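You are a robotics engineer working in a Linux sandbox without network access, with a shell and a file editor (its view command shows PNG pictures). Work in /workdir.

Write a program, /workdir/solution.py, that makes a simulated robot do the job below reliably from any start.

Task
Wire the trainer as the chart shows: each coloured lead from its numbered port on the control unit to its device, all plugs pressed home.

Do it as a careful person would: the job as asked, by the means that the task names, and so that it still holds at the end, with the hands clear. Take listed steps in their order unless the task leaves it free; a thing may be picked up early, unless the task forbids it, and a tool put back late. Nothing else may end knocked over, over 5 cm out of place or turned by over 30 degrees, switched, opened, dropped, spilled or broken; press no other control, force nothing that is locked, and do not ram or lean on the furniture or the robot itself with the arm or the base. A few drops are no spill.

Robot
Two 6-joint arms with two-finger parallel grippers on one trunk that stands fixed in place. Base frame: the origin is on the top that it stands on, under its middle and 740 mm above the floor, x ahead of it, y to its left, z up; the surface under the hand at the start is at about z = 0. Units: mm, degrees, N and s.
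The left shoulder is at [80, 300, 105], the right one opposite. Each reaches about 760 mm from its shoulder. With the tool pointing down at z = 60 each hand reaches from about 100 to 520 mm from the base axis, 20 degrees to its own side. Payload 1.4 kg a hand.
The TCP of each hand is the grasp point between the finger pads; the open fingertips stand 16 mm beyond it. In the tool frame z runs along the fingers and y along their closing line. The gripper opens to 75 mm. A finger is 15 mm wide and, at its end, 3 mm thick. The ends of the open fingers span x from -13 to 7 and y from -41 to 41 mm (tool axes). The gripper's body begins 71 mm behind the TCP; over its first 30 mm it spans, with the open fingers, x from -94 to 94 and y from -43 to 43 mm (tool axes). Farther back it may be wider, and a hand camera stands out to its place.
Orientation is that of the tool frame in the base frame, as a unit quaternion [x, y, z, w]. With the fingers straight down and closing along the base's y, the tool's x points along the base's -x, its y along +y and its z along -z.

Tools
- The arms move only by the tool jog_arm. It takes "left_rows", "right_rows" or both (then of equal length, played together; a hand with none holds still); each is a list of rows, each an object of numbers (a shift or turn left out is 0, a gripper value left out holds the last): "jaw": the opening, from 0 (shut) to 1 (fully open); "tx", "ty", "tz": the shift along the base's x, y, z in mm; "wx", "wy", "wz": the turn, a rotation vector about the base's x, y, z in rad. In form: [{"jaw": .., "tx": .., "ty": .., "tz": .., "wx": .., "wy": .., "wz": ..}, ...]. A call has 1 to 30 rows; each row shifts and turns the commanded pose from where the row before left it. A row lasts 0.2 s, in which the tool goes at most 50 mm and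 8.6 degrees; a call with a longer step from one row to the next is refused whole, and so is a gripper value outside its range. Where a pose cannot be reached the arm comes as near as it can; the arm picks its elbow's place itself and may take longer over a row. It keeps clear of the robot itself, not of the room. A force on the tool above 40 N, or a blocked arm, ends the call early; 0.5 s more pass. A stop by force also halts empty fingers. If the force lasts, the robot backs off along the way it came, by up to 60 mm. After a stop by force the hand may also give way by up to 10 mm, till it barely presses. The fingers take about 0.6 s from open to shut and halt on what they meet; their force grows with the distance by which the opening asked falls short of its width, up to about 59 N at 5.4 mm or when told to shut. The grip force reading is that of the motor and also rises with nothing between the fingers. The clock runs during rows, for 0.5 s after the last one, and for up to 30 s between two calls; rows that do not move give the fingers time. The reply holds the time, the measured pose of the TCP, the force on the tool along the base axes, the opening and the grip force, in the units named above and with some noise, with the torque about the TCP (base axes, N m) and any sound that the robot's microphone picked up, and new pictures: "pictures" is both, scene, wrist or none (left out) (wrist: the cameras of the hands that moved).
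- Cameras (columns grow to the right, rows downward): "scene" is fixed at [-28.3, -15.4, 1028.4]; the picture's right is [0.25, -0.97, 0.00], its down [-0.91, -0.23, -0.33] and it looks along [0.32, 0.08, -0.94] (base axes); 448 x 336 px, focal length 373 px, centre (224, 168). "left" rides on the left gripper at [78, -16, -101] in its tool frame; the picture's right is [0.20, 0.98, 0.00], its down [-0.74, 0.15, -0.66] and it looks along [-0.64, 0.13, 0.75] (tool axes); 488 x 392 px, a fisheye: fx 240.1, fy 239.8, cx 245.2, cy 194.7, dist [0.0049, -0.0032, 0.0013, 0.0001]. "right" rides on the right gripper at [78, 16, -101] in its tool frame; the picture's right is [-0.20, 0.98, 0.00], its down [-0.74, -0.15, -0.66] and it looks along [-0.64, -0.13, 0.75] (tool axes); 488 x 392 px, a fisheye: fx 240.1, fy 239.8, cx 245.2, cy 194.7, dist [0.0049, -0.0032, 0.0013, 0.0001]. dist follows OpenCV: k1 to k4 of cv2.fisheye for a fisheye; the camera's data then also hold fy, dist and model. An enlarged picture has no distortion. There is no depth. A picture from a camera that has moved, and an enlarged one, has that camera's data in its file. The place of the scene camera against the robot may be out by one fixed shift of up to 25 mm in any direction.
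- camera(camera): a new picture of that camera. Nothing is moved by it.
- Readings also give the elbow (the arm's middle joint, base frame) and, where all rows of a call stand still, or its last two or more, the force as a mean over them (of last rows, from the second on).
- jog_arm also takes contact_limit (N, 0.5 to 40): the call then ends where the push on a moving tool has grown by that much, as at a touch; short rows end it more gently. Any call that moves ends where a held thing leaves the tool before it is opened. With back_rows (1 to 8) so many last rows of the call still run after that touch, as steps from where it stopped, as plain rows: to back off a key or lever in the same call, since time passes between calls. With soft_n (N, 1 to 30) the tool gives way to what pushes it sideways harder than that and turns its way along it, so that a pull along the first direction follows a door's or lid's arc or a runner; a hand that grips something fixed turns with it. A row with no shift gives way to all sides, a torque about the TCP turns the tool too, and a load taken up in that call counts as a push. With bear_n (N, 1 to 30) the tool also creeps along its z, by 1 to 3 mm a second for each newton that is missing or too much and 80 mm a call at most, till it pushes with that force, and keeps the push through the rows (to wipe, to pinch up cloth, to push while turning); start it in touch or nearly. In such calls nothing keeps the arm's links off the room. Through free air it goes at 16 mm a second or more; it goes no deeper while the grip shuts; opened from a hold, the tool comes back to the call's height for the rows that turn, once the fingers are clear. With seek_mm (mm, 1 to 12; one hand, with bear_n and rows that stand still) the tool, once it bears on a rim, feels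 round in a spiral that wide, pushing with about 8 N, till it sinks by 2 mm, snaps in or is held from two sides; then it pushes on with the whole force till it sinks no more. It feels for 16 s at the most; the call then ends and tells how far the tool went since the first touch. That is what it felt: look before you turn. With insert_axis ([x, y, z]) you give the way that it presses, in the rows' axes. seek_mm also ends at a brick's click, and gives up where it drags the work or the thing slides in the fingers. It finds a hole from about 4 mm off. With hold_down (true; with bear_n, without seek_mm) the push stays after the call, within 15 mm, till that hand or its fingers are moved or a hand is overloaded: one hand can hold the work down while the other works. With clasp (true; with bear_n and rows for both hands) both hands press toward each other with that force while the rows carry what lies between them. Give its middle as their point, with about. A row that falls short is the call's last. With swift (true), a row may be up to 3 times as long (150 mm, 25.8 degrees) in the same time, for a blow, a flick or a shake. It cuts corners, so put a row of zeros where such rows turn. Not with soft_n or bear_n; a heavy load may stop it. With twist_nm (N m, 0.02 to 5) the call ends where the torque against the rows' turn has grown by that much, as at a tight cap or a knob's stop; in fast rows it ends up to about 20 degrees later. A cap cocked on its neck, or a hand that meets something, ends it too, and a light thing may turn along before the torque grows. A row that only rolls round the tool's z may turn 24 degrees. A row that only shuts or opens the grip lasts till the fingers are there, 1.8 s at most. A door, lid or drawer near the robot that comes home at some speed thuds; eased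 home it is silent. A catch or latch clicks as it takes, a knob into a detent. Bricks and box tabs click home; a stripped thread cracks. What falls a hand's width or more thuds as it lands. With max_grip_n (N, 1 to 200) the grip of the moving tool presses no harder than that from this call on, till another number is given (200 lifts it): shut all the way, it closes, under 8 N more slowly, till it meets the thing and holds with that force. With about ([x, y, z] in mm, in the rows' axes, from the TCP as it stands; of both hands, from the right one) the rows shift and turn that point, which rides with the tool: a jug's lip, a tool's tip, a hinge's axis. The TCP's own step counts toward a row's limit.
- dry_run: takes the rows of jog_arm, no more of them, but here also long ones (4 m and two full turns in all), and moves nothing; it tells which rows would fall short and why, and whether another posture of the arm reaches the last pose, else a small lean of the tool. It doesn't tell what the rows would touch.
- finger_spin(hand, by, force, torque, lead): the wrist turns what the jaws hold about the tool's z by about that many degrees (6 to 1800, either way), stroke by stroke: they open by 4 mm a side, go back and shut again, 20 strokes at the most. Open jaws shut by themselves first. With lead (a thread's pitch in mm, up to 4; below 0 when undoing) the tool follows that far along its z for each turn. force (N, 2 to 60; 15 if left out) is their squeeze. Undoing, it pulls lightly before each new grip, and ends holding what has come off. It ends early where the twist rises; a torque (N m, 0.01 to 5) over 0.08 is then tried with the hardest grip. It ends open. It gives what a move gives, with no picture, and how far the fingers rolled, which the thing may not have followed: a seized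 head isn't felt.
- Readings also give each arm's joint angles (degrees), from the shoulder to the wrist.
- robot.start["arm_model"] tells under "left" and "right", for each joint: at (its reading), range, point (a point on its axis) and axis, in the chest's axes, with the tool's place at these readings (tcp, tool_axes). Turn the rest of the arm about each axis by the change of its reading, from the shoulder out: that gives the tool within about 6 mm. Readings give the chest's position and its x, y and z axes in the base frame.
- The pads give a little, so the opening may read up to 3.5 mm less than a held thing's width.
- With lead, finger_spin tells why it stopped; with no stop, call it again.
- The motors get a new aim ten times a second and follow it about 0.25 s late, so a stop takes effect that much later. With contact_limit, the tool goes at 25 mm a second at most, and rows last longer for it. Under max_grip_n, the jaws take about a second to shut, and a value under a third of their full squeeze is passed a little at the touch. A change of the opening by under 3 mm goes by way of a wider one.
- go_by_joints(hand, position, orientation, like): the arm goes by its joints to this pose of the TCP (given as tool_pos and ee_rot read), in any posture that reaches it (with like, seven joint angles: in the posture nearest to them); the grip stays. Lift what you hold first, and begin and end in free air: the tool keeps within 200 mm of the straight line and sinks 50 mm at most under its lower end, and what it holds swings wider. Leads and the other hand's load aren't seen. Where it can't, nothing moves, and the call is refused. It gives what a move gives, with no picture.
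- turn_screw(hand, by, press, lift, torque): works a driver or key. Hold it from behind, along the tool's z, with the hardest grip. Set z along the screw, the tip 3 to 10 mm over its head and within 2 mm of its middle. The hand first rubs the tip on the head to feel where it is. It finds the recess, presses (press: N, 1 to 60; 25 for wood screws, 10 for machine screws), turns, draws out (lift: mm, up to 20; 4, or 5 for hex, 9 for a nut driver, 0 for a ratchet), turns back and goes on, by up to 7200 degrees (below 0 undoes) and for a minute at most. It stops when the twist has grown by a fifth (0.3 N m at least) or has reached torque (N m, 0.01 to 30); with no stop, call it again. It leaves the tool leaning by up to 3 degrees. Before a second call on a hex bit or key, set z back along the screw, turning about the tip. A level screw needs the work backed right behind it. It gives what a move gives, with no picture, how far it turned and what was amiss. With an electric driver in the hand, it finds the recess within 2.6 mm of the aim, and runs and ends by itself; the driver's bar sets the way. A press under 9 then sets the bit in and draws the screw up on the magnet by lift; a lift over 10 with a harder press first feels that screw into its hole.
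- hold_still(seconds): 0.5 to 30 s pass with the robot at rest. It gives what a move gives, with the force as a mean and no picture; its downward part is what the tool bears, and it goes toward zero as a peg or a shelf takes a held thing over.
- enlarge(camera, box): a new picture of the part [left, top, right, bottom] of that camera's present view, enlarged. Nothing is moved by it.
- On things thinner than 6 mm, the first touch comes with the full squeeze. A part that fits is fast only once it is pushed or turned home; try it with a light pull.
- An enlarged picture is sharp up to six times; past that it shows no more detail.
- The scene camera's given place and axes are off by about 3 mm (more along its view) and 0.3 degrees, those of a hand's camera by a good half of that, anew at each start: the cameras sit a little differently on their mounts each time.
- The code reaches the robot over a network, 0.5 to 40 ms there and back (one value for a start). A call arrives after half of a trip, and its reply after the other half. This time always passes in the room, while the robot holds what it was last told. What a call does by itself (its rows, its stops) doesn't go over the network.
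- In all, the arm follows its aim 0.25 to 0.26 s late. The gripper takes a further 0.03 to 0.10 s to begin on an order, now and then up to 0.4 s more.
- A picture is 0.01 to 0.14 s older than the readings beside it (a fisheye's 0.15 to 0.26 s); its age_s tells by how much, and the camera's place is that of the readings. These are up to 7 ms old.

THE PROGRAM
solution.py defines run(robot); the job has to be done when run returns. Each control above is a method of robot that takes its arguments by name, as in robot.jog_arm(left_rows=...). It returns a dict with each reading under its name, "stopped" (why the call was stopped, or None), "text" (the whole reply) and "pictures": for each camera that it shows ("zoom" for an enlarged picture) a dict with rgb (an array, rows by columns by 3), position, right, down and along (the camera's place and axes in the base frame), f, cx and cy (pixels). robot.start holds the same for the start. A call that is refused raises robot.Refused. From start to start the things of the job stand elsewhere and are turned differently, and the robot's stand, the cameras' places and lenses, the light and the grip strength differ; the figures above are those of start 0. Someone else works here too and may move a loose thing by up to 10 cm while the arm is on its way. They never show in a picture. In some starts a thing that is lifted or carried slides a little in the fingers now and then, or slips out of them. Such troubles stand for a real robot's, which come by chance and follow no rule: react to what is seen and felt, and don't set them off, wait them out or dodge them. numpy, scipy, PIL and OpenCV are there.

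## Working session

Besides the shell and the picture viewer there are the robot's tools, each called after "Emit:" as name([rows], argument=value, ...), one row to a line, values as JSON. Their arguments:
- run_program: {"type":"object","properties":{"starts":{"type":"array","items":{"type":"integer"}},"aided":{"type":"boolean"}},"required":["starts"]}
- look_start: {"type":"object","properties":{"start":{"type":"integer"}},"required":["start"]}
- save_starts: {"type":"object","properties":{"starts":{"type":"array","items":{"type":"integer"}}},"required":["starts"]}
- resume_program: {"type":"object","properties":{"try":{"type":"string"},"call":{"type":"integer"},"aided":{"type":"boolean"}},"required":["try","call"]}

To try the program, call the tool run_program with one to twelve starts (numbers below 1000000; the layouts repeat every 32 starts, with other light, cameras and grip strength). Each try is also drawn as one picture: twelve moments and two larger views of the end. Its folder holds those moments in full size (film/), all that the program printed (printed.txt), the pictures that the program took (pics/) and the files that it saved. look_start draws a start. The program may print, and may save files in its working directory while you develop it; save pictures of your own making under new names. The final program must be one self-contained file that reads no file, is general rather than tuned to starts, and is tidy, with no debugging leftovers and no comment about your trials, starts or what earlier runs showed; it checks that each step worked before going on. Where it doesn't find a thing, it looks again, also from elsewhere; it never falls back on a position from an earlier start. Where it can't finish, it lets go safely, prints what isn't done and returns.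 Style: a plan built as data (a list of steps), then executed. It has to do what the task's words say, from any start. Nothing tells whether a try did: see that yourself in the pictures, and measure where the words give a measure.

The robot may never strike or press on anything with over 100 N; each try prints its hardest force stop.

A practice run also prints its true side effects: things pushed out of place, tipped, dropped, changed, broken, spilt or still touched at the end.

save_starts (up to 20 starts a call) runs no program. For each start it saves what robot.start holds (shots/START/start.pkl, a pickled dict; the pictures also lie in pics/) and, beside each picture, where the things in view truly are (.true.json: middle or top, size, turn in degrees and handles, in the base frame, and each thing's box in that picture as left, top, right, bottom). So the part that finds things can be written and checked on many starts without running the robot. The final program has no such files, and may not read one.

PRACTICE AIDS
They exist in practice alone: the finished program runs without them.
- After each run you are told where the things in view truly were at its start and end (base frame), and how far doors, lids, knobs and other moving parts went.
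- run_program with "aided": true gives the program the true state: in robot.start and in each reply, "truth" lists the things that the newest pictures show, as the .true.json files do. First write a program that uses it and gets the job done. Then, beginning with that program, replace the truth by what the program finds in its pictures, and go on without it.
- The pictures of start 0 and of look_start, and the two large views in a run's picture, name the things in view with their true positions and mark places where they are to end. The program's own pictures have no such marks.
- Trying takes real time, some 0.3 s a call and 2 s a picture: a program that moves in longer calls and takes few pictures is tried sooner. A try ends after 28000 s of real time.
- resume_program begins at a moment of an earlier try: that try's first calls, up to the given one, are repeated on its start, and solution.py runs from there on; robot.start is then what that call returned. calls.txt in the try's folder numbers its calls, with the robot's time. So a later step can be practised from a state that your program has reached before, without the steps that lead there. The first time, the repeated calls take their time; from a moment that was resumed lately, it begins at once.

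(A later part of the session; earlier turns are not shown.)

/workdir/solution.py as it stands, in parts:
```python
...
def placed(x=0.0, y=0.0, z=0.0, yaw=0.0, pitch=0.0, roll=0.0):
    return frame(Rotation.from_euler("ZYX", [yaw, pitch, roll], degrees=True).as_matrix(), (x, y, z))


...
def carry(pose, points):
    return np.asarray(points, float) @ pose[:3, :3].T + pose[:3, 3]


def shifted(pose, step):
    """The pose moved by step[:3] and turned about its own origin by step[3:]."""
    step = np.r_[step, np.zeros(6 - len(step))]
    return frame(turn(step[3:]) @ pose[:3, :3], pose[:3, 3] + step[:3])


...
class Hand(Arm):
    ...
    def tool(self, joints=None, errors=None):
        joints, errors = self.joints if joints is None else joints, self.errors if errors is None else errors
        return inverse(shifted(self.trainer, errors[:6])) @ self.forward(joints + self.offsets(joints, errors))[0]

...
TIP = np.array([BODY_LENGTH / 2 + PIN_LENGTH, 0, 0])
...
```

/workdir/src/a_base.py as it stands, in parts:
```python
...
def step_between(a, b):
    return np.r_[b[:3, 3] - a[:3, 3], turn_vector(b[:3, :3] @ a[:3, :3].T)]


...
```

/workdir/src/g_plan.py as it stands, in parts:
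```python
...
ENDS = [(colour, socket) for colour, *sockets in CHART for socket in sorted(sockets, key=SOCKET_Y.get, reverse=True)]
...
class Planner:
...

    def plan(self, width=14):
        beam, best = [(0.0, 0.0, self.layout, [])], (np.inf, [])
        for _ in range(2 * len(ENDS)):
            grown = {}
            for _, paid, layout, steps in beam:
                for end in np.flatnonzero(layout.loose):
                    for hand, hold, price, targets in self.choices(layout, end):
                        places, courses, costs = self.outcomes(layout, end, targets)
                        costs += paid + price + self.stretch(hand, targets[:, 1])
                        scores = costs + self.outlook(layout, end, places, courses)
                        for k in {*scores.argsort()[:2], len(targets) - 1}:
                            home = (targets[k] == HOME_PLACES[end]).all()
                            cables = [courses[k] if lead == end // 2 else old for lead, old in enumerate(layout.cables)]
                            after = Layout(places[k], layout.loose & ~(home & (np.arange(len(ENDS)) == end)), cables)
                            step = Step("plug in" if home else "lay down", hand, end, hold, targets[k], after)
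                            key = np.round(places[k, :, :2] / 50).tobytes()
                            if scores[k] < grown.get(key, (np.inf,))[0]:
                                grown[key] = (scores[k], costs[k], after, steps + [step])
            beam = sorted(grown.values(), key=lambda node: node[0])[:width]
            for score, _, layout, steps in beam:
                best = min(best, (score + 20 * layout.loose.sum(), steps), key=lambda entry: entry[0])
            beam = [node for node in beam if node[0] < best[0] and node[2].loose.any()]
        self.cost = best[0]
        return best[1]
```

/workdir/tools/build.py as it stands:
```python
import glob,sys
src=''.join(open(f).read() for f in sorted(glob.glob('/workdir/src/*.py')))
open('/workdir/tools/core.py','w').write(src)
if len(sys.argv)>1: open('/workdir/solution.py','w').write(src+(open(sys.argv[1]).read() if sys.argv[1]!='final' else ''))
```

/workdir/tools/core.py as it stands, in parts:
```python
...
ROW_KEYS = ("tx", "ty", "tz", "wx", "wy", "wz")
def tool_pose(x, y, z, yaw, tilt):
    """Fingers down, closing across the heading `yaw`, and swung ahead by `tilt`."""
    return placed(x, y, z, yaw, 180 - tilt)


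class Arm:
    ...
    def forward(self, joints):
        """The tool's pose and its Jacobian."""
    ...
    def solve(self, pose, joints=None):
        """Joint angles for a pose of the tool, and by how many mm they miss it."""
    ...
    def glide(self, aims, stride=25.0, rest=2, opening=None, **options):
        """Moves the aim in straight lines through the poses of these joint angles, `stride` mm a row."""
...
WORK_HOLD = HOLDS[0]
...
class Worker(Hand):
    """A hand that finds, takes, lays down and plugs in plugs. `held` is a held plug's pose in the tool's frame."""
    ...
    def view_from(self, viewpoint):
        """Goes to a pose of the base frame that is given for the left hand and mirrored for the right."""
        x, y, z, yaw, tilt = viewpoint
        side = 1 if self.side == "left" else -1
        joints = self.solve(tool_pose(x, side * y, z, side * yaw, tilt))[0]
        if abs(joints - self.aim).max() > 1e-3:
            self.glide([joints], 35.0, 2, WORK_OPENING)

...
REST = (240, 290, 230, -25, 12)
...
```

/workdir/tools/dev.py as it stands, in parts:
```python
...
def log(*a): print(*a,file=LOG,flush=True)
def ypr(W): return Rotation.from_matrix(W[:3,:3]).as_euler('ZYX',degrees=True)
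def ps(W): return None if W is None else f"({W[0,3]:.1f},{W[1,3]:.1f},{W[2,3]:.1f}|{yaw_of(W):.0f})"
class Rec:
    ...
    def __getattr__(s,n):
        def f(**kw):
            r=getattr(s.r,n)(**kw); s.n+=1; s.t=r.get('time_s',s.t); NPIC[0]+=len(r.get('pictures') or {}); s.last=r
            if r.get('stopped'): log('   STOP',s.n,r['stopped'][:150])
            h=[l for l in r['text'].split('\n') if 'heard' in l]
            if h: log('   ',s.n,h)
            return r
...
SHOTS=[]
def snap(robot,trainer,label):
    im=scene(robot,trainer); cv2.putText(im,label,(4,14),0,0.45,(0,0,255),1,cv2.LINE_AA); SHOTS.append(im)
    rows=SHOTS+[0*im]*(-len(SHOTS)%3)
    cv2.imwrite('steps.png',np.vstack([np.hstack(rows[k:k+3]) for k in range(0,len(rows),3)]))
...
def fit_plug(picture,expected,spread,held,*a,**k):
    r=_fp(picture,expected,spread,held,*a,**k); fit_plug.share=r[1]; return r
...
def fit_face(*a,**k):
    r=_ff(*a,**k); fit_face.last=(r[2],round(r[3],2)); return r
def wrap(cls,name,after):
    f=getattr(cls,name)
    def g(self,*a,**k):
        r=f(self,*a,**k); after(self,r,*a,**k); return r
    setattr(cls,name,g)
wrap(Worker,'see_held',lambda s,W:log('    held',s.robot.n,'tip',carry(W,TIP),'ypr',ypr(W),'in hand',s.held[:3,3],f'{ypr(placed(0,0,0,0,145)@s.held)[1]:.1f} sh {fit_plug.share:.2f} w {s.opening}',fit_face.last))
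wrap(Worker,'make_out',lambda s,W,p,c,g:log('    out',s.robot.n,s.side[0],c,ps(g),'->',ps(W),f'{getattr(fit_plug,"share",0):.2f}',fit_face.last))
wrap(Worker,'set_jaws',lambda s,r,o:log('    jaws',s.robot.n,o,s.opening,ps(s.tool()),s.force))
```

```bash
cd /workdir && sed -i 's/def plan(self, width=14)/def plan(self, width=50)/' src/g_plan.py && python3 - <<'E'
s=open('tools/dev.py').read()
i=s.index("wrap(Worker,'see_held'")
s=s[:i]+'''wrap(Worker,'see_held',lambda s,W:log('    held',s.robot.n,'tip',carry(W,TIP),'ypr',ypr(W),'in hand',s.held[:3,3],f'{ypr(placed(0,0,0,0,145)@s.held)[1]:.1f} sh {fit_plug.share:.2f} w {s.opening}',fit_face.last))
wrap(Worker,'make_out',lambda s,W,p,c,g:log('    out',s.robot.n,s.side[0],c,ps(g),'->',ps(W[0]),f'{W[1]:.2f}'))
wrap(Worker,'set_jaws',lambda s,r,o:log('    jaws',s.robot.n,o,s.opening,ps(s.tool())))
wrap(Worker,'depth_in',lambda s,r,so,c:log('    depth',s.robot.n,s.side[0],so,c,r,f'{fit_plug.share:.2f}',fit_face.last))
wrap(Worker,'others_in_the_way',lambda s,r,*a:r and log('    IN THE WAY',s.robot.n))
wrap(Hand,'look',lambda s,r,*a,**k:r or log('    LOOK FAILED',s.robot.n,s.side,fit_face.last,ps(s.tool())))
wrap(Hand,'centre_camera',lambda s,r:log('  centre',s.robot.n,s.side,r,s.mount[:3,3]))
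wrap(Hand,'find_trainer',lambda s,r:log('  trainer',s.robot.n,s.side,r,ps(s.trainer),fit_face.last))
def show(p): return f"{p.hand.side[0].upper()}:{ENDS[p.end][0][0]}"+(ENDS[p.end][1][:2] if p.action!='lay down' else f"{'lr'[p.end%2]}({p.target[0]:.0f},{p.target[1]:.0f},{p.target[2]:.0f})")+('!' if p.action=='press home' else '')+('' if p.hold==WORK_HOLD else str(tuple(p.hold)))
LAST=['start']
def _surveyed(b,r):
    h=b.hands[0]
    log('  survey',h.robot.n,' '.join(f"{ENDS[e][0][0]}{'lr'[e%2]}{ps(p)}" for e,p in b.plugs.items()),'| in',{ENDS[e][1]:round(d,1) for e,d in b.depths.items()})
    snap(h.robot,shifted(h.trainer,h.errors[:6]),f'{len(SHOTS)} {LAST[0]}')
wrap(Bench,'survey',_surveyed)
wrap(Bench,'make_plan',lambda b,r:log('PLAN',' '.join(map(show,r))))
def _logged(name):
    f=getattr(Bench,name)
    def g(b,step):
        r=step.hand.robot; LAST[0]=show(step); log('STEP',len(SHOTS),show(step),'call',r.n,f't {r.t:.0f} real {time.time()-T0:.0f}')
        try: f(b,step)
        except Trouble as t: log('  TROUBLE',r.n,t); LAST[0]+=' FAIL'; raise
    setattr(Bench,name,g)
_logged('move_plug'); _logged('press_again')
_run=run
def run(robot):
    r=Rec(robot)
    try: _run(r)
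    except Exception: log(traceback.format_exc()); print(traceback.format_exc()[-600:])
    log('END calls',r.n,'t',r.t,'pics',NPIC[0],f'real {time.time()-T0:.0f}'); print('steps',len(SHOTS)-1,'pics',NPIC[0])
'''
s=s.replace("if h: log('   ',s.n,h)","if h: log('   ',s.n,h,repr(r.get('heard')))")
open('tools/dev.py','w').write(s)
E
python3 tools/build.py tools/dev.py && python3 -c "import ast;ast.parse(open('solution.py').read())"; nproc; python3 --version
```

```text
2
Python 3.13.15
```

Emit:
run_program(starts=[0,1,2,3])

```text
start 0: the program ran to its end; ended at 1276 s after 1234 calls; force stops 1, the hardest at 40 N; side effects: none; picture: runs/028_start0/film.png
truly, at the start (base frame, mm): red patch lead middle [268.0, 76.0, 5.0]; red plug middle [379.0, 145.0, 8.0], turned -76.0 degrees; red plug middle [385.0, 65.0, 8.0], turned -76.0 degrees; yellow patch lead middle [293.0, -268.0, 3.0]; yellow plug middle [386.0, -184.0, 8.0], turned -67.0 degrees; yellow plug middle [417.0, -258.0, 8.0], turned -66.0 degrees; blue patch lead middle [253.0, 217.0, 3.0]; blue plug middle [365.0, 271.0, 8.0], turned -83.0 degrees; blue plug middle [376.0, 192.0, 8.0], turned -83.0 degrees; green patch lead middle [265.0, -31.0, 4.0]; green plug middle [384.0, -62.0, 8.0], turned -123.0 degrees; green plug middle [343.0, -131.0, 8.0], turned -126.0 degrees; yellow block middle [405.0, -465.0, 13.0], turned -69.0 degrees; red block middle [305.0, -475.0, 13.0], turned -99.0 degrees; upper arm link middle [392.0, -627.0, 162.0], turned to 0.0 degrees (shut 0.0, open 90.0); arm turret middle [392.0, -627.0, 61.0], turned to -0.0 degrees (shut -30.0, open 90.0)
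truly, at the end (base frame, mm): red patch lead middle [279.0, -118.0, 17.0]; red plug middle [215.0, 26.0, 8.0], turned 15.0 degrees; red plug middle [429.0, -130.0, 33.0], turned -91.0 degrees; yellow patch lead middle [152.0, 17.0, 4.0]; yellow plug middle [164.0, 192.0, 8.0], turned -14.0 degrees; yellow plug middle [292.0, -83.0, 8.0], turned -118.0 degrees; blue patch lead middle [327.0, -100.0, 20.0]; blue plug middle [426.0, 21.0, 35.0], turned -87.0 degrees; blue plug middle [426.0, -234.0, 34.0], turned -94.0 degrees; green patch lead middle [220.0, 97.0, 11.0]; green plug middle [317.0, 182.0, 8.0], turned -83.0 degrees; green plug middle [304.0, -47.0, 8.0], turned -145.0 degrees; red block middle [305.0, -475.0, 13.0], turned -99.0 degrees; yellow block middle [405.0, -465.0, 13.0], turned -69.0 degrees; wiring chart middle [635.0, 16.0, 188.0], turned -91.0 degrees
truly, parts that move: upper arm link turns from 0 (shut) to 90 (open) degrees: 0 at the start, 0 to 0 on the way, 0 at the end; arm turret turns from -30 (shut) to 90 (open) degrees: -0 at the start, -0 to -0 on the way, -0 at the end; forearm link turns from 0 (shut) to 90 (open) degrees: -0 at the start, -0 to -0 on the way, -0 at the end
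Trying anew: the green plug is not where it was seen.
Trying anew: the green plug is not where it was seen.
Trying anew: the lead is caught and holds the hand back.
Trying anew: another lead lies in the way of the yellow plug.
Trying anew: another lead lies in the way of the green plug.
Trying anew: the lead is caught and holds the hand back.
Trying anew: the hand does not get over the green plug.
Trying anew: the hand does not get over the green plug.
Trying anew: the hand does not get over the green plug.
Trying anew: the hand does not get over the green plug.
Trying anew: the hand does not get over the green plug.
Trying anew: the green plug is not where it was seen.
Trying anew: the lead is caught and holds the hand back.
Trying anew: the right arm was stopped: stopped in row 11 (right hand): the force on the tool passed its limit at 40 N (the readings are from after the stop); the commanded pose is now the measured one.
Trying anew: the hand does not get over the green plug.
Trying anew: the hand does not get over the green plug.
Trying anew: the green plug is not where it was seen.
Trying anew: the lead is caught and holds the hand back.
Trying anew: the hand does not get over the yellow plug.
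Trying anew: another lead lies in the way of the yellow plug.
Trying anew: the hand does not get over the yellow plug.
Trying anew: the hand does not get over the yellow plug.
Trying anew: the lead is caught and holds the hand back.
Trying anew: the green plug is not where it was seen.
Trying anew: the fingers shut on 0.0 mm, which is not the lead alone.
Trying anew: the green plug is not where it was seen.
Trying anew: the hand does not get over the green plug.
Trying anew: the green plug is not where it was seen.
Trying anew: the yellow plug is not where it was seen.
Trying anew: the hand does not get over the green plug.
Not done: red lead in socket 1, yellow lead in socket BEAM, yellow lead in socket 2, green lead in socket COLOUR, green lead in socket 4
steps 44 pics 818

start 1: the program ran to its end; ended at 609 s after 692 calls; force stops 0; side effects: none; picture: runs/028_start1/film.png
truly, at the start (base frame, mm): red patch lead middle [211.0, -62.0, 4.0]; red plug middle [306.0, 13.0, 8.0], turned -72.0 degrees; red plug middle [339.0, -56.0, 8.0], turned -69.0 degrees; yellow patch lead middle [231.0, -283.0, 3.0]; yellow plug middle [356.0, -278.0, 8.0], turned -107.0 degrees; yellow plug middle [333.0, -355.0, 8.0], turned -107.0 degrees; blue patch lead middle [224.0, 198.0, 3.0]; blue plug middle [337.0, 250.0, 8.0], turned -84.0 degrees; blue plug middle [345.0, 171.0, 8.0], turned -84.0 degrees; green patch lead middle [285.0, -47.0, 4.0]; green plug middle [410.0, -45.0, 8.0], turned -108.0 degrees; green plug middle [385.0, -121.0, 8.0], turned -109.0 degrees; yellow block middle [405.0, -565.0, 13.0], turned -69.0 degrees; red block middle [305.0, -575.0, 13.0], turned -99.0 degrees; wiring chart middle [634.0, -44.0, 188.0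], turned -90.0 degrees; upper arm link middle [392.0, -727.0, 162.0], turned to 0.0 degrees (shut 0.0, open 90.0)
truly, at the end (base frame, mm): red patch lead middle [329.0, -107.0, 15.0]; red plug middle [430.0, 14.0, 34.0], turned -90.0 degrees; red plug middle [430.0, -230.0, 34.0], turned -90.0 degrees; yellow patch lead middle [349.0, 67.0, 18.0]; yellow plug middle [430.0, 225.0, 34.0], turned -90.0 degrees; yellow plug middle [430.0, -32.0, 34.0], turned -89.0 degrees; blue patch lead middle [349.0, -177.0, 24.0]; blue plug middle [430.0, -78.0, 34.0], turned -91.0 degrees; blue plug middle [430.0, -335.0, 34.0], turned -91.0 degrees; green patch lead middle [330.0, -4.0, 13.0]; green plug middle [430.0, 120.0, 34.0], turned -90.0 degrees; green plug middle [430.0, -124.0, 34.0], turned -90.0 degrees; red block middle [305.0, -575.0, 13.0], turned -99.0 degrees; yellow block middle [405.0, -565.0, 13.0], turned -69.0 degrees
truly, parts that move: upper arm link turns from 0 (shut) to 90 (open) degrees: 0 at the start, 0 to 0 on the way, 0 at the end; arm turret turns from -30 (shut) to 90 (open) degrees: -0 at the start, -0 to -0 on the way, -0 at the end
All leads are wired as the chart shows.
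steps 12 pics 429

start 2: the program ran to its end; ended at 1545 s after 1767 calls; force stops 1, the hardest at 40 N; side effects: none; picture: runs/028_start2/film.png
truly, at the start (base frame, mm): red patch lead middle [275.0, 126.0, 3.0]; red plug middle [397.0, 152.0, 8.0], turned -97.0 degrees; red plug middle [388.0, 73.0, 8.0], turned -97.0 degrees; yellow patch lead middle [299.0, -137.0, 3.0]; yellow plug middle [422.0, -118.0, 8.0], turned -100.0 degrees; yellow plug middle [408.0, -197.0, 8.0], turned -100.0 degrees; blue patch lead middle [335.0, 273.0, 3.0]; blue plug middle [450.0, 319.0, 8.0], turned -87.0 degrees; blue plug middle [455.0, 239.0, 8.0], turned -87.0 degrees; green patch lead middle [320.0, -24.0, 3.0]; green plug middle [437.0, 19.0, 8.0], turned -88.0 degrees; green plug middle [440.0, -61.0, 8.0], turned -88.0 degrees; yellow block middle [455.0, -465.0, 13.0], turned -69.0 degrees; red block middle [355.0, -475.0, 13.0], turned -99.0 degrees; upper arm link middle [442.0, -627.0, 162.0], turned to 0.0 degrees (shut 0.0, open 90.0); arm turret middle [442.0, -627.0, 61.0], turned to -0.0 degrees (shut -30.0, open 90.0)
truly, at the end (base frame, mm): red patch lead middle [380.0, -3.0, 18.0]; red plug middle [480.0, 114.0, 34.0], turned -90.0 degrees; red plug middle [480.0, -130.0, 34.0], turned -91.0 degrees; yellow patch lead middle [382.0, 195.0, 15.0]; yellow plug middle [480.0, 325.0, 34.0], turned -89.0 degrees; yellow plug middle [480.0, 68.0, 34.0], turned -89.0 degrees; blue patch lead middle [381.0, -106.0, 15.0]; blue plug middle [480.0, 22.0, 34.0], turned -89.0 degrees; blue plug middle [480.0, -235.0, 34.0], turned -90.0 degrees; green patch lead middle [379.0, 97.0, 14.0]; green plug middle [480.0, 220.0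, 34.0], turned -90.0 degrees; green plug middle [480.0, -24.0, 34.0], turned -91.0 degrees; red block middle [355.0, -475.0, 13.0], turned -99.0 degrees; yellow block middle [455.0, -465.0, 13.0], turned -69.0 degrees; forearm link middle [443.0, -628.0, 267.0], turned to -0.0 degrees (shut 0.0, open 90.0); upper arm link middle [442.0, -627.0, 162.0], turned to 0.0 degrees (shut 0.0, open 90.0)
truly, parts that move: upper arm link turns from 0 (shut) to 90 (open) degrees: 0 at the start, 0 to 0 on the way, 0 at the end; arm turret turns from -30 (shut) to 90 (open) degrees: -0 at the start, -0 to -0 on the way, -0 at the end; forearm link turns from 0 (shut) to 90 (open) degrees: -0 at the start, -0 to -0 on the way, -0 at the end
Trying anew: the pin does not find socket 2.
Trying anew: the hand does not get over the yellow plug.
Trying anew: the pin does not find socket 2.
Trying anew: the lead is caught and holds the hand back.
Trying anew: the hand does not get over the red plug.
Trying anew: the hand does not get over the red plug.
Trying anew: the fingers shut on 0.0 mm, which is not the lead alone.
Trying anew: the hand does not get over the red plug.
All leads are wired as the chart shows.
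steps 34 pics 1133

start 3: the program ran to its end; ended at 2686 s after 2273 calls; force stops 5, the hardest at 46 N; side effects: none; picture: runs/028_start3/film.png
truly, at the start (base frame, mm): red patch lead middle [291.0, 166.0, 3.0]; red plug middle [415.0, 177.0, 8.0], turned -104.0 degrees; red plug middle [396.0, 99.0, 8.0], turned -104.0 degrees; yellow patch lead middle [254.0, -187.0, 3.0]; yellow plug middle [378.0, -175.0, 8.0], turned -103.0 degrees; yellow plug middle [359.0, -253.0, 8.0], turned -103.0 degrees; blue patch lead middle [194.0, 353.0, 3.0]; blue plug middle [318.0, 353.0, 8.0], turned -108.0 degrees; blue plug middle [293.0, 277.0, 8.0], turned -108.0 degrees; green patch lead middle [249.0, -30.0, 3.0]; green plug middle [361.0, 24.0, 8.0], turned -83.0 degrees; green plug middle [371.0, -56.0, 8.0], turned -83.0 degrees; yellow block middle [405.0, -465.0, 13.0], turned -69.0 degrees; red block middle [305.0, -475.0, 13.0], turned -99.0 degrees; wiring chart middle [625.0, 39.0, 188.0], turned -90.0 degrees; upper arm link middle [392.0, -627.0, 162.0], turned to 0.0 degrees (shut 0.0, open 90.0)
truly, at the end (base frame, mm): red patch lead middle [295.0, 113.0, 7.0]; red plug middle [430.0, 114.0, 34.0], turned -90.0 degrees; red plug middle [360.0, 17.0, 8.0], turned -121.0 degrees; yellow patch lead middle [254.0, -187.0, 3.0]; yellow plug middle [376.0, -180.0, 8.0], turned -105.0 degrees; yellow plug middle [359.0, -253.0, 8.0], turned -103.0 degrees; blue patch lead middle [189.0, 358.0, 3.0]; blue plug middle [318.0, 353.0, 8.0], turned -108.0 degrees; blue plug middle [281.0, 282.0, 8.0], turned -107.0 degrees; green patch lead middle [275.0, 122.0, 11.0]; green plug middle [429.0, 219.0, 34.0], turned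 -87.0 degrees; green plug middle [311.0, -17.0, 8.0], turned -110.0 degrees; red block middle [305.0, -475.0, 13.0], turned -99.0 degrees; yellow block middle [405.0, -465.0, 13.0], turned -69.0 degrees; upper arm link middle [392.0, -627.0, 162.0], turned to 0.0 degrees (shut 0.0, open 90.0); forearm link middle [393.0, -628.0, 267.0], turned to -0.0 degrees (shut 0.0, open 90.0)
truly, parts that move: upper arm link turns from 0 (shut) to 90 (open) degrees: 0 at the start, 0 to 0 on the way, 0 at the end; arm turret turns from -30 (shut) to 90 (open) degrees: -0 at the start, -0 to -0 on the way, -0 at the end; forearm link turns from 0 (shut) to 90 (open) degrees: -0 at the start, -0 to -0 on the way, -0 at the end
Trying anew: the lead is caught and holds the hand back.
Trying anew: the lead is caught and holds the hand back.
Trying anew: the hand does not get over the red plug.
Trying anew: the green plug is not where it was seen.
Trying anew: the hand does not get over the blue plug.
Trying anew: the hand does not get over the blue plug.
Trying anew: the hand does not get over the green plug.
Trying anew: the hand does not get over the green plug.
Trying anew: the hand does not get over the green plug.
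Trying anew: the hand does not get over the green plug.
Trying anew: the hand does not get over the green plug.
Trying anew: the hand does not get over the green plug.
Trying anew: the hand does not get over the red plug.
Trying anew: the hand does not get over the yellow plug.
Trying anew: the hand does not get over the red plug.
Trying anew: the hand does not get over the green plug.
Trying anew: the hand does not get over the red plug.
Trying anew: the hand does not get over the red plug.
Trying anew: the hand does not get over the red plug.
Trying anew: the hand does not get over the red plug.
Trying anew: the hand does not get over the red plug.
Trying anew: the hand does not get over the red plug.
Trying anew: the hand does not get over the blue plug.
Trying anew: the hand does not get over the yellow plug.
Trying anew: the hand does not get over the green plug.
Trying anew: the hand does not get over the green plug.
Trying anew: the left arm was stopped: stopped in row 11 (left hand): the force on the tool passed its limit at 40 N (the readings are from after the stop); the commanded pose is now the measured one.
Trying anew: the hand does not get over the green plug.
Trying anew: the hand does not get over the green plug.
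Trying anew: the hand does not get over the green plug.
Trying anew: the hand does not get over the yellow plug.
Trying anew: the hand does not get over the yellow plug.
Trying anew: the hand does not get over the yellow plug.
Trying anew: the hand does not get over the yellow plug.
Trying anew: the hand does not get over the yellow plug.
Trying anew: the hand does not get over the green plug.
Trying anew: the hand does not get over the red plug.
Trying anew: the hand does not get over the green plug.
Not done: red lead in socket MOTOR, yellow lead in socket BEAM, yellow lead in socket 2, blue lead in socket 3, blue lead in socket VALVE, green lead in socket COLOUR, green lead in socket 4
steps 42 pics 1646
```

```bash
cd /workdir; cut -c1-230 runs/028_start3/log.txt | head -120
```

```text
  centre 3 left True [  76.3  -16.3 -100.4]
  trainer 8 left True (434.6,48.2,0.0|-5) (458, np.float64(0.8))
  centre 12 right True [ 76.5  14.7 -99.9]
  trainer 17 right True (443.7,47.8,0.0|1) (450, np.float64(0.94))
    out 25 l red (-28.0,131.0,7.5|170) -> (-29.2,131.6,7.5|-14) 0.99
    out 26 l red (-47.0,53.0,7.5|170) -> (-48.3,53.9,7.5|-14) 0.98
    out 27 r yellow (-86.0,-298.0,7.5|-20) -> (-84.7,-297.9,7.5|-13) 0.99
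    out 28 r yellow (-67.0,-221.0,7.5|-20) -> (-65.9,-219.9,7.5|-13) 0.99
    out 29 r green (-75.0,-101.0,7.5|10) -> (-72.8,-100.0,7.5|7) 0.96
    out 30 l green (-84.0,-21.0,7.5|0) -> (-82.3,-22.0,7.5|6) 0.96
    out 31 l blue (-152.0,233.0,7.5|-20) -> (-150.7,232.3,7.5|-18) 0.92
    out 32 l blue (-126.0,308.0,7.5|-20) -> (-125.0,308.5,7.5|-18) 0.99
  survey 32 rl(-29.2,131.6,7.5|-14) rr(-48.3,53.9,7.5|-14) yl(-65.9,-219.9,7.5|-13) yr(-84.7,-297.9,7.5|-13) gl(-82.3,-22.0,7.5|6) gr(-72.8,-100.0,7.5|7) bl(-125.0,308.5,7.5|-18) br(-150.7,232.3,7.5|-18) | in {}
PLAN R:g4 L:gCO R:rMO L:r1 L:br(-210,60,0) L:bl(-175,210,0) L:br(-210,-60,0) L:b3 R:bVA R:yl(-70,120,0) L:y2 L:yBE
STEP 1 R:g4 call 33 t 29 real 77
    out 38 r green (-72.8,-100.0,7.5|7) -> (-74.2,-100.7,7.8|7) 0.91
    out 43 r green (-74.2,-100.7,7.8|7) -> (-73.8,-100.7,7.5|7) 0.94
    jaws 46 0 13.8 (-85.6,-101.2,22.7|-174)
    held 52 tip [-72.3 -99.7  40.1] ypr [ 6.2 -0.2 -0.5] in hand [-2.4  0.1 18. ] 0.4 sh 0.85 w 13.8 (403, np.float64(0.94))
    held 60 tip [-27.1 -66.6  35.7] ypr [0.4 0.1 0.2] in hand [-2.5  0.  18.2] 0.4 sh 0.88 w 13.8 (414, np.float64(0.92))
    held 66 tip [ -3.2 -68.1  34.5] ypr [ 0.1  0.3 -0.1] in hand [-2.4  0.1 18.1] 0.4 sh 0.88 w 13.8 (402, np.float64(0.9))
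    held 72 tip [  2.2 -69.   34. ] ypr [ 0.3  0.1 -0.1] in hand [-2.4  0.  18.1] 0.3 sh 0.86 w 13.8 (386, np.float64(0.86))
    73 ['heard: snap'] 'snap'
    held 77 tip [  9.6 -69.   34. ] ypr [-0.1 -0.5  0.5] in hand [-2.4  0.1 18. ] 0.5 sh 0.89 w 13.8 (377, np.float64(0.84))
    jaws 79 28.0 27.8 (-27.8,-69.2,46.8|179)
    out 89 l red (-48.0,53.0,7.5|-20) -> (-48.3,53.6,7.5|-14) 0.99
    out 90 l red (-28.0,131.0,7.5|170) -> (-29.1,131.4,7.5|-14) 0.94
    out 91 l green (-86.0,-20.0,7.5|-10) -> (-83.7,-21.2,7.5|-8) 0.97
  survey 91 rl(-29.1,131.4,7.5|-14) rr(-48.3,53.6,7.5|-14) yl(-65.9,-219.9,7.5|-13) yr(-84.7,-297.9,7.5|-13) gl(-83.7,-21.2,7.5|-8) bl(-125.0,308.5,7.5|-18) br(-150.7,232.3,7.5|-18) | in {'4': 9.6}
STEP 2 L:gCO call 92 t 90 real 134
    out 97 l green (-83.7,-21.2,7.5|-8) -> (-85.4,-20.7,7.8|-8) 0.90
    out 102 l green (-85.4,-20.7,7.8|-8) -> (-84.7,-20.4,7.5|-8) 0.94
    jaws 105 0 13.8 (-95.9,-20.2,22.1|172)
    held 111 tip [-82.5 -20.2  38.6] ypr [-7.9  0.4 -0.2] in hand [-1.6 -0.1 17.5] 0.7 sh 0.90 w 13.8 (261, np.float64(0.71))
    held 122 tip [-26.8 174.   32.8] ypr [-0.   0.6 -0.4] in hand [-1.6 -0.1 17.6] 0.7 sh 0.89 w 13.8 (262, np.float64(0.78))
    held 128 tip [ -3.1 175.   32.7] ypr [-0.1  0.3 -0.5] in hand [-1.5 -0.1 17.4] 0.7 sh 0.91 w 13.8 (257, np.float64(0.84))
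    held 134 tip [  2.  174.7  34. ] ypr [-0.3  0.6  0.4] in hand [-1.  -0.3 16.7] 0.9 sh 0.89 w 13.8 (251, np.float64(0.83))
    135 ['heard: snap'] 'snap'
    held 139 tip [  9.6 175.   34.1] ypr [ 0.3 -0.6  0.2] in hand [-1.5 -0.1 17.4] 0.6 sh 0.90 w 13.8 (248, np.float64(0.84))
    jaws 141 28.0 27.8 (-26.2,174.6,47.3|180)
    out 151 l red (-28.0,131.0,7.5|170) -> (-29.6,131.5,7.5|-14) 0.99
    out 152 l red (-47.0,53.0,7.5|170) -> (-48.9,53.8,7.5|-14) 0.96
  survey 152 rl(-29.6,131.5,7.5|-14) rr(-48.9,53.8,7.5|-14) yl(-65.9,-219.9,7.5|-13) yr(-84.7,-297.9,7.5|-13) bl(-125.0,308.5,7.5|-18) br(-150.7,232.3,7.5|-18) | in {'4': 9.6, 'COLOUR': 9.6}
STEP 3 R:rMO call 153 t 139 real 190
    out 158 r red (-48.9,53.8,7.5|-14) -> (-48.9,54.0,7.5|-14) 0.97
    out 163 r red (-48.9,54.0,7.5|-14) -> (-49.0,54.1,7.6|-14) 0.96
    jaws 166 0 14.2 (-58.7,60.7,17.6|166)
    held 172 tip [-48.7  56.9  24.3] ypr [-13.4   0.9  -1.4] in hand [-3.3  0.2 14.6] 0.5 sh 0.87 w 14.2 (213, np.float64(0.79))
    jaws 179 28.0 28.1 (-62.2,17.2,15.9|175)
  TROUBLE 181 the lead is caught and holds the hand back
    out 189 l red (-28.0,131.0,7.5|170) -> (-29.2,131.6,7.5|-14) 0.98
    out 190 l red (-76.0,-23.0,7.5|130) -> (-76.5,-22.6,7.5|-50) 0.92
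  survey 190 rl(-29.2,131.6,7.5|-14) rr(-76.5,-22.6,7.5|-50) yl(-65.9,-219.9,7.5|-13) yr(-84.7,-297.9,7.5|-13) bl(-125.0,308.5,7.5|-18) br(-150.7,232.3,7.5|-18) | in {'4': 9.6, 'COLOUR': 9.6}
PLAN L:r1 L:br(-140,-60,0) R:rMO L:b3 R:bVA R:yl(-105,0,0) L:yl(-70,120,0) L:y2 L:yBE
STEP 4 L:r1 call 191 t 173 real 236
    out 196 l red (-29.2,131.6,7.5|-14) -> (-29.9,131.6,7.6|-14) 0.95
    jaws 199 0 13.8 (-40.3,133.8,22.6|166)
    held 205 tip [-28.2 131.7  38.4] ypr [-13.6  -0.   -0.4] in hand [-0.9 -0.1 19.1] 0.5 sh 0.86 w 13.8 (363, np.float64(0.75))
    held 214 tip [-28.4  68.9  34.9] ypr [-0.   0.3 -0.3] in hand [-0.8 -0.1 19.1] 0.5 sh 0.90 w 13.8 (272, np.float64(0.73))
    held 220 tip [-3.6 69.4 34.1] ypr [0.2 0.5 0.5] in hand [-0.4 -0.2 18.4] 0.7 sh 0.90 w 13.8 (234, np.float64(0.71))
    held 226 tip [ 2.3 69.  34. ] ypr [-0.3  0.4  0. ] in hand [-0.6 -0.1 18.7] 0.7 sh 0.92 w 13.8 (246, np.float64(0.74))
    227 ['heard: snap'] 'snap'
    held 231 tip [ 9.5 68.9 34. ] ypr [ 0.1 -0.4 -0.4] in hand [-0.6 -0.1 18.7] 0.8 sh 0.89 w 13.8 (239, np.float64(0.72))
    jaws 233 28.0 27.8 (-26.8,68.1,48.8|180)
    out 243 l red (-84.0,-22.0,7.5|-30) -> (-84.1,-22.2,7.5|-27) 0.97
  survey 243 rr(-84.1,-22.2,7.5|-27) yl(-65.9,-219.9,7.5|-13) yr(-84.7,-297.9,7.5|-13) bl(-125.0,308.5,7.5|-18) br(-150.7,232.3,7.5|-18) | in {'4': 9.6, 'COLOUR': 9.6, '1': 9.6}
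PLAN L:br(-140,-60,0) R:rMO L:b3 R:bVA R:yl(-105,0,0) L:yl(-70,120,0) L:y2 L:yBE
STEP 5 L:br(-140,-60,0) call 244 t 222 real 293
    out 248 l blue (-150.7,232.3,7.5|-18) -> (-151.6,232.1,7.5|-18) 0.92
    jaws 251 0 13.9 (-164.6,236.3,17.3|162)
    held 256 tip [-140.1  228.8   34.6] ypr [-18.3  -0.8   1.1] in hand [-6.5 -0.1 16.1] -0.2 sh 0.87 w 13.9 (367, np.float64(0.71))
   STOP 258 stopped in row 5 (left hand): the force on the tool passed its limit at 46 N (the readings are from after the stop); the commanded pose is now the mea
    jaws 260 28.0 27.8 (-178.4,237.6,17.6|162)
  TROUBLE 262 the lead is caught and holds the hand back
    out 268 l red (-79.0,-28.0,7.5|150) -> (-72.1,-31.7,7.5|123) 0.66
    out 269 r red (-83.0,-21.0,7.5|-30) -> (-83.1,-21.3,7.5|-28) 0.87
    out 270 l blue (-129.0,308.0,7.5|-20) -> (-125.9,308.0,7.5|-18) 0.95
    out 271 l blue (-166.0,237.0,7.5|-20) -> (-163.9,236.5,7.5|-18) 0.94
  survey 271 rr(-83.1,-21.3,7.5|-28) yl(-65.9,-219.9,7.5|-13) yr(-84.7,-297.9,7.5|-13) bl(-125.9,308.0,7.5|-18) br(-163.9,236.5,7.5|-18) | in {'4': 9.6, 'COLOUR': 9.6, '1': 9.6}
PLAN R:rMO L:br(-210,60,0) L:bl(-175,210,0) L:br(-210,-90,0) L:b3 R:bVA L:yl(-70,30,0) R:y2 L:yBE
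STEP 6 R:rMO call 272 t 246 real 321
    out 277 r red (-83.1,-21.3,7.5|-28) -> (-81.2,-18.0,8.1|-26) 0.86
    out 282 r red (-81.2,-18.0,8.1|-26) -> (-81.3,-18.1,8.2|-25) 0.87
    out 287 r red (-81.3,-18.1,8.2|-25) -> (-81.3,-18.2,8.3|-25) 0.86
  TROUBLE 287 the hand does not get over the red plug
    288 ['heard: pop'] 'pop'
    depth 293 r 4 green None 0.36 (384, np.float64(0.84))
    depth 294 r 1 red 10.30247858482134 0.98 (384, np.float64(0.84))
   STOP 296 stopped in row 3 (left hand): the force on the tool passed its limit at 46 N (the readings are from after the stop); the commanded pose is now the mea
    depth 299 l COLOUR green None 0.23 (374, np.float64(0.75))
    depth 305 r 4 green None 0.45 (488, np.float64(0.85))
   STOP 307 stopped in row 3 (left hand): the force on the tool passed its limit at 40 N (the readings are from after the stop); the commanded pose is now the mea
    depth 310 l COLOUR green None 0.03 (335, np.float64(0.75))
    out 317 r yellow (-69.0,-225.0,7.5|-20) -> (-67.7,-224.4,7.5|-15) 0.98
    out 318 r green (-93.0,-159.0,7.5|-60) -> (-92.3,-159.1,7.5|-62) 0.90
  survey 351 rr(-83.1,-21.3,7.5|-28) yl(-67.7,-224.4,7.5|-15) yr(-84.7,-297.9,7.5|-13) gl(-92.3,-159.1,7.5|-62) bl(-125.9,308.0,7.5|-18) br(-163.9,236.5,7.5|-18) | in {'1': np.float64(10.3)}
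PLAN L:gCO L:rr(-210,-30,0) R:rMO L:br(-210,60,0) L:bl(-175,210,0) L:br(-210,-60,0) L:b3 R:bVA R:yl(-70,120,0) L:y2 L:yBE
STEP 7 L:gCO call 352 t 324 real 411
    LOOK FAILED 355 left (28, np.float64(0.25)) (-102.4,-280.7,86.6|114)
    out 356 l green (-92.3,-159.1,7.5|-62) -> (-92.3,-159.1,7.5|-62) 0.00
  TROUBLE 356 the green plug is not where it was seen
  survey 395 rr(-83.1,-21.3,7.5|-28) yl(-67.7,-224.4,7.5|-15) yr(-84.7,-297.9,7.5|-13) gl(-92.3,-159.1,7.5|-62) bl(-125.9,308.0,7.5|-18) br(-163.9,236.5,7.5|-18) | in {'1': np.float64(10.3)}
PLAN L:br(-105,30,0) L:bl(-140,180,0) L:br(-70,-90,0) L:rr(-105,0,0) L:b3 R:bVA L:gCO R:rMO R:yl(-70,120,0) L:y2 L:yBE
STEP 8 L:br(-105,30,0) call 396 t 377 real 476
    out 401 l blue (-163.9,236.5,7.5|-18) -> (-162.4,237.6,7.5|-17) 0.99
    out 406 l blue (-162.4,237.6,7.5|-17) -> (-162.6,237.6,7.5|-17) 0.97
    out 411 l blue (-162.6,237.6,7.5|-17) -> (-162.4,237.6,7.5|-17) 0.99
  TROUBLE 411 the hand does not get over the blue plug
  survey 450 rr(-83.1,-21.3,7.5|-28) yl(-67.7,-224.4,7.5|-15) yr(-84.7,-297.9,7.5|-13) gl(-92.3,-159.1,7.5|-62) bl(-125.9,308.0,7.5|-18) br(-163.9,236.5,7.5|-18) | in {'1': np.float64(10.3)}
PLAN L:br(-175,240,0)(-42, 35, 0) L:br(-70,30,0) L:bl(-140,150,0) L:br(-70,-90,0) L:rr(-105,0,0) L:b3 R:bVA R:gl(-140,120,0) R:rMO L:gCO R:yl(-70,120,0) L:y2 L:yBE
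STEP 9 L:br(-175,240,0)(-42, 35, 0) call 451 t 433 real 551
    out 456 l blue (-163.9,236.5,7.5|-18) -> (-162.3,237.3,7.5|-17) 1.00
    out 461 l blue (-162.3,237.3,7.5|-17) -> (-162.4,237.5,7.5|-17) 0.99
    out 466 l blue (-162.4,237.5,7.5|-17) -> (-162.1,237.8,7.5|-17) 0.98
  TROUBLE 466 the hand does not get over the blue plug
  survey 505 rr(-83.1,-21.3,7.5|-28) yl(-67.7,-224.4,7.5|-15) yr(-84.7,-297.9,7.5|-13) gl(-92.3,-159.1,7.5|-62) bl(-125.9,308.0,7.5|-18) br(-163.9,236.5,7.5|-18) | in {'1': np.float64(10.3)}
PLAN R:gl(-210,0,0) L:gCO L:rr(-210,-30,0) R:rMO L:yl(-70,-120,0) R:yr(-70,-270,0) L:yl(-70,0,0) L:yl(-70,120,0) L:y2 L:yBE L:br(-210,240,0)(-42, 35, 0) L:br(-210,90,0) L:bl(-210,210,0) L:br(-210,-90,0) L:b3 R:bVA
STEP 10 R:gl(-210,0,0) call 506 t 492 real 627
    out 510 r green (-92.3,-159.1,7.5|-62) -> (-92.4,-159.6,7.7|-61) 0.96
    out 514 r green (-92.4,-159.6,7.7|-61) -> (-92.6,-159.6,7.6|-61) 0.98
```

View /workdir/runs/028_start1/steps.png

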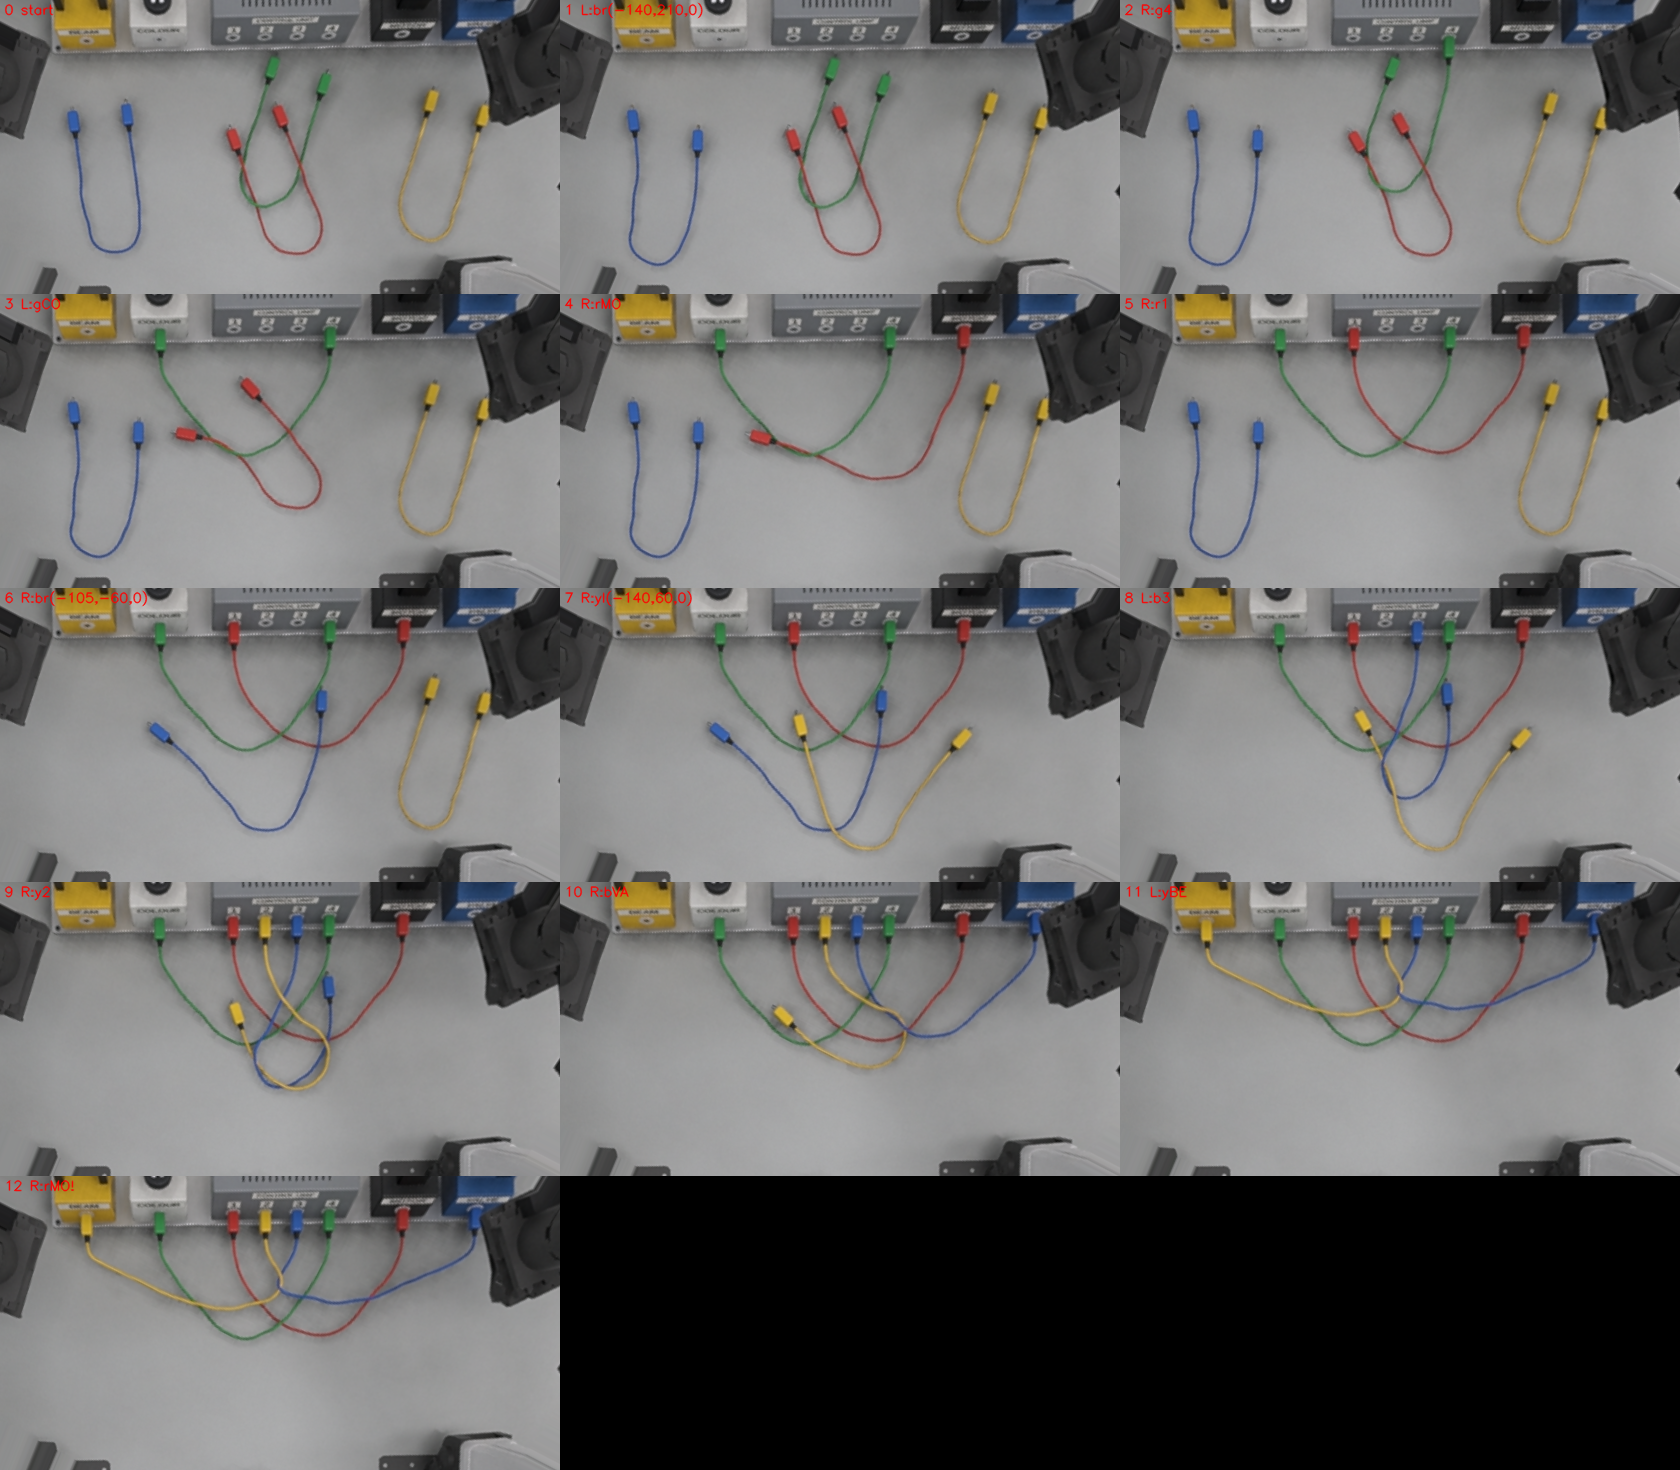

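```bash
cd /workdir && ls runs/028_start3 | head; sed -n '150,182p;244,262p' runs/028_start3/calls.txt | cut -c1-260
```

```text
calls.txt
film
film.png
log.txt
pics
printed.txt
solution.py
steps.png
150 138.7 s enlarge
151 139.4 s enlarge
152 139.6 s enlarge
153 141.1 s enlarge
154 144.9 s jog_arm
155 145.7 s jog_arm
156 145.8 s enlarge
157 145.8 s enlarge
158 145.9 s enlarge
159 147.3 s jog_arm
160 148.0 s jog_arm
161 148.1 s enlarge
162 148.2 s enlarge
163 148.3 s enlarge
164 148.4 s enlarge
165 150.3 s jog_arm
166 151.5 s jog_arm
167 152.2 s jog_arm
168 154.0 s jog_arm
169 154.7 s jog_arm
170 154.8 s enlarge
171 154.9 s enlarge
172 155.0 s enlarge
173 156.4 s jog_arm
174 157.5 s jog_arm
175 159.6 s jog_arm
176 161.5 s jog_arm
177 163.1 s jog_arm
178 164.4 s jog_arm
179 165.6 s jog_arm
180 166.5 s jog_arm
181 168.1 s jog_arm
182 171.4 s jog_arm
244 224.8 s enlarge
245 231.0 s jog_arm
246 231.8 s jog_arm
247 231.9 s enlarge
248 232.0 s enlarge
249 232.2 s enlarge
250 234.2 s jog_arm
251 235.3 s jog_arm
252 236.1 s jog_arm
253 237.2 s jog_arm
254 238.0 s jog_arm
255 238.1 s enlarge
256 238.2 s enlarge
257 239.0 s jog_arm
258 240.4 s jog_arm
259 241.1 s jog_arm
260 242.3 s jog_arm
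261 243.2 s jog_arm
262 244.0 s jog_arm
```

```bash
cd /workdir && cat > tools/x.py <<'E'

import pickle
np.set_printoptions(precision=1,suppress=True,linewidth=200)
def run(robot):
    L=Worker(robot,'left'); R=Worker(robot,'right')
    R.view_from(REST); L.view_from(REST)
    def rows(a,b):
        return [dict(zip(ROW_KEYS,step_between(a,b).tolist()))]
    f=open('log.txt','w')
    for p in [(280,284,50,-18,35),(255,284,100,-18,35),(240,284,160,-18,35),(300,284,100,0,35)]:
        j,miss=L.solve(tool_pose(*p),L.joints)
        print(p,np.degrees(j),miss,file=f)
        d=robot.dry_run(left_rows=rows(L.forward(L.aim)[0],L.forward(j)[0])); print('DRY',{k:v for k,v in d.items() if k!='pictures'},file=f)
        L.glide([j]); print(L.reply['text'],list(L.reply),np.degrees(L.motors-L.aim),file=f)
    L.view_from(REST); print(np.degrees(L.motors-L.aim),np.degrees(L.limits),file=f)
    P=L.forward(L.solve(tool_pose(*REST))[0])[0]
    r=robot.go_by_joints(hand='left',position=P[:3,3].tolist(),orientation=Rotation.from_matrix(P[:3,:3]).as_quat().tolist()); print(r['text'],file=f)
E
python3 tools/build.py tools/x.py
```

```text
(no output)
```

Emit:
run_program(starts=[3])

```text
start 3: the program ran to its end; ended at 13 s after 12 calls; force stops 0; side effects: none; picture: runs/029_start3/film.png
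truly, at the start (base frame, mm): red patch lead middle [291.0, 166.0, 3.0]; red plug middle [415.0, 177.0, 8.0], turned -104.0 degrees; red plug middle [396.0, 99.0, 8.0], turned -104.0 degrees; yellow patch lead middle [254.0, -187.0, 3.0]; yellow plug middle [378.0, -175.0, 8.0], turned -103.0 degrees; yellow plug middle [359.0, -253.0, 8.0], turned -103.0 degrees; blue patch lead middle [194.0, 353.0, 3.0]; blue plug middle [318.0, 353.0, 8.0], turned -108.0 degrees; blue plug middle [293.0, 277.0, 8.0], turned -108.0 degrees; green patch lead middle [249.0, -30.0, 3.0]; green plug middle [361.0, 24.0, 8.0], turned -83.0 degrees; green plug middle [371.0, -56.0, 8.0], turned -83.0 degrees; yellow block middle [405.0, -465.0, 13.0], turned -69.0 degrees; red block middle [305.0, -475.0, 13.0], turned -99.0 degrees; wiring chart middle [625.0, 39.0, 188.0], turned -90.0 degrees; upper arm link middle [392.0, -627.0, 162.0], turned to 0.0 degrees (shut 0.0, open 90.0)
truly, at the end (base frame, mm): red patch lead middle [291.0, 166.0, 3.0]; red plug middle [415.0, 177.0, 8.0], turned -104.0 degrees; red plug middle [396.0, 99.0, 8.0], turned -104.0 degrees; yellow patch lead middle [254.0, -187.0, 3.0]; yellow plug middle [378.0, -175.0, 8.0], turned -103.0 degrees; yellow plug middle [359.0, -253.0, 8.0], turned -103.0 degrees; blue patch lead middle [194.0, 353.0, 3.0]; blue plug middle [318.0, 353.0, 8.0], turned -108.0 degrees; blue plug middle [294.0, 279.0, 8.0], turned -107.0 degrees; green patch lead middle [249.0, -30.0, 3.0]; green plug middle [361.0, 24.0, 8.0], turned -83.0 degrees; green plug middle [371.0, -56.0, 8.0], turned -83.0 degrees; red block middle [305.0, -475.0, 13.0], turned -99.0 degrees; yellow block middle [405.0, -465.0, 13.0], turned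 -69.0 degrees; forearm link middle [393.0, -628.0, 267.0], turned to -0.0 degrees (shut 0.0, open 90.0); upper arm link middle [392.0, -627.0, 162.0], turned to 0.0 degrees (shut 0.0, open 90.0)
truly, parts that move: upper arm link turns from 0 (shut) to 90 (open) degrees: 0 at the start, 0 to 0 on the way, 0 at the end; arm turret turns from -30 (shut) to 90 (open) degrees: -0 at the start, -0 to -0 on the way, -0 at the end; forearm link turns from 0 (shut) to 90 (open) degrees: -0 at the start, -0 to -0 on the way, -0 at the end
```

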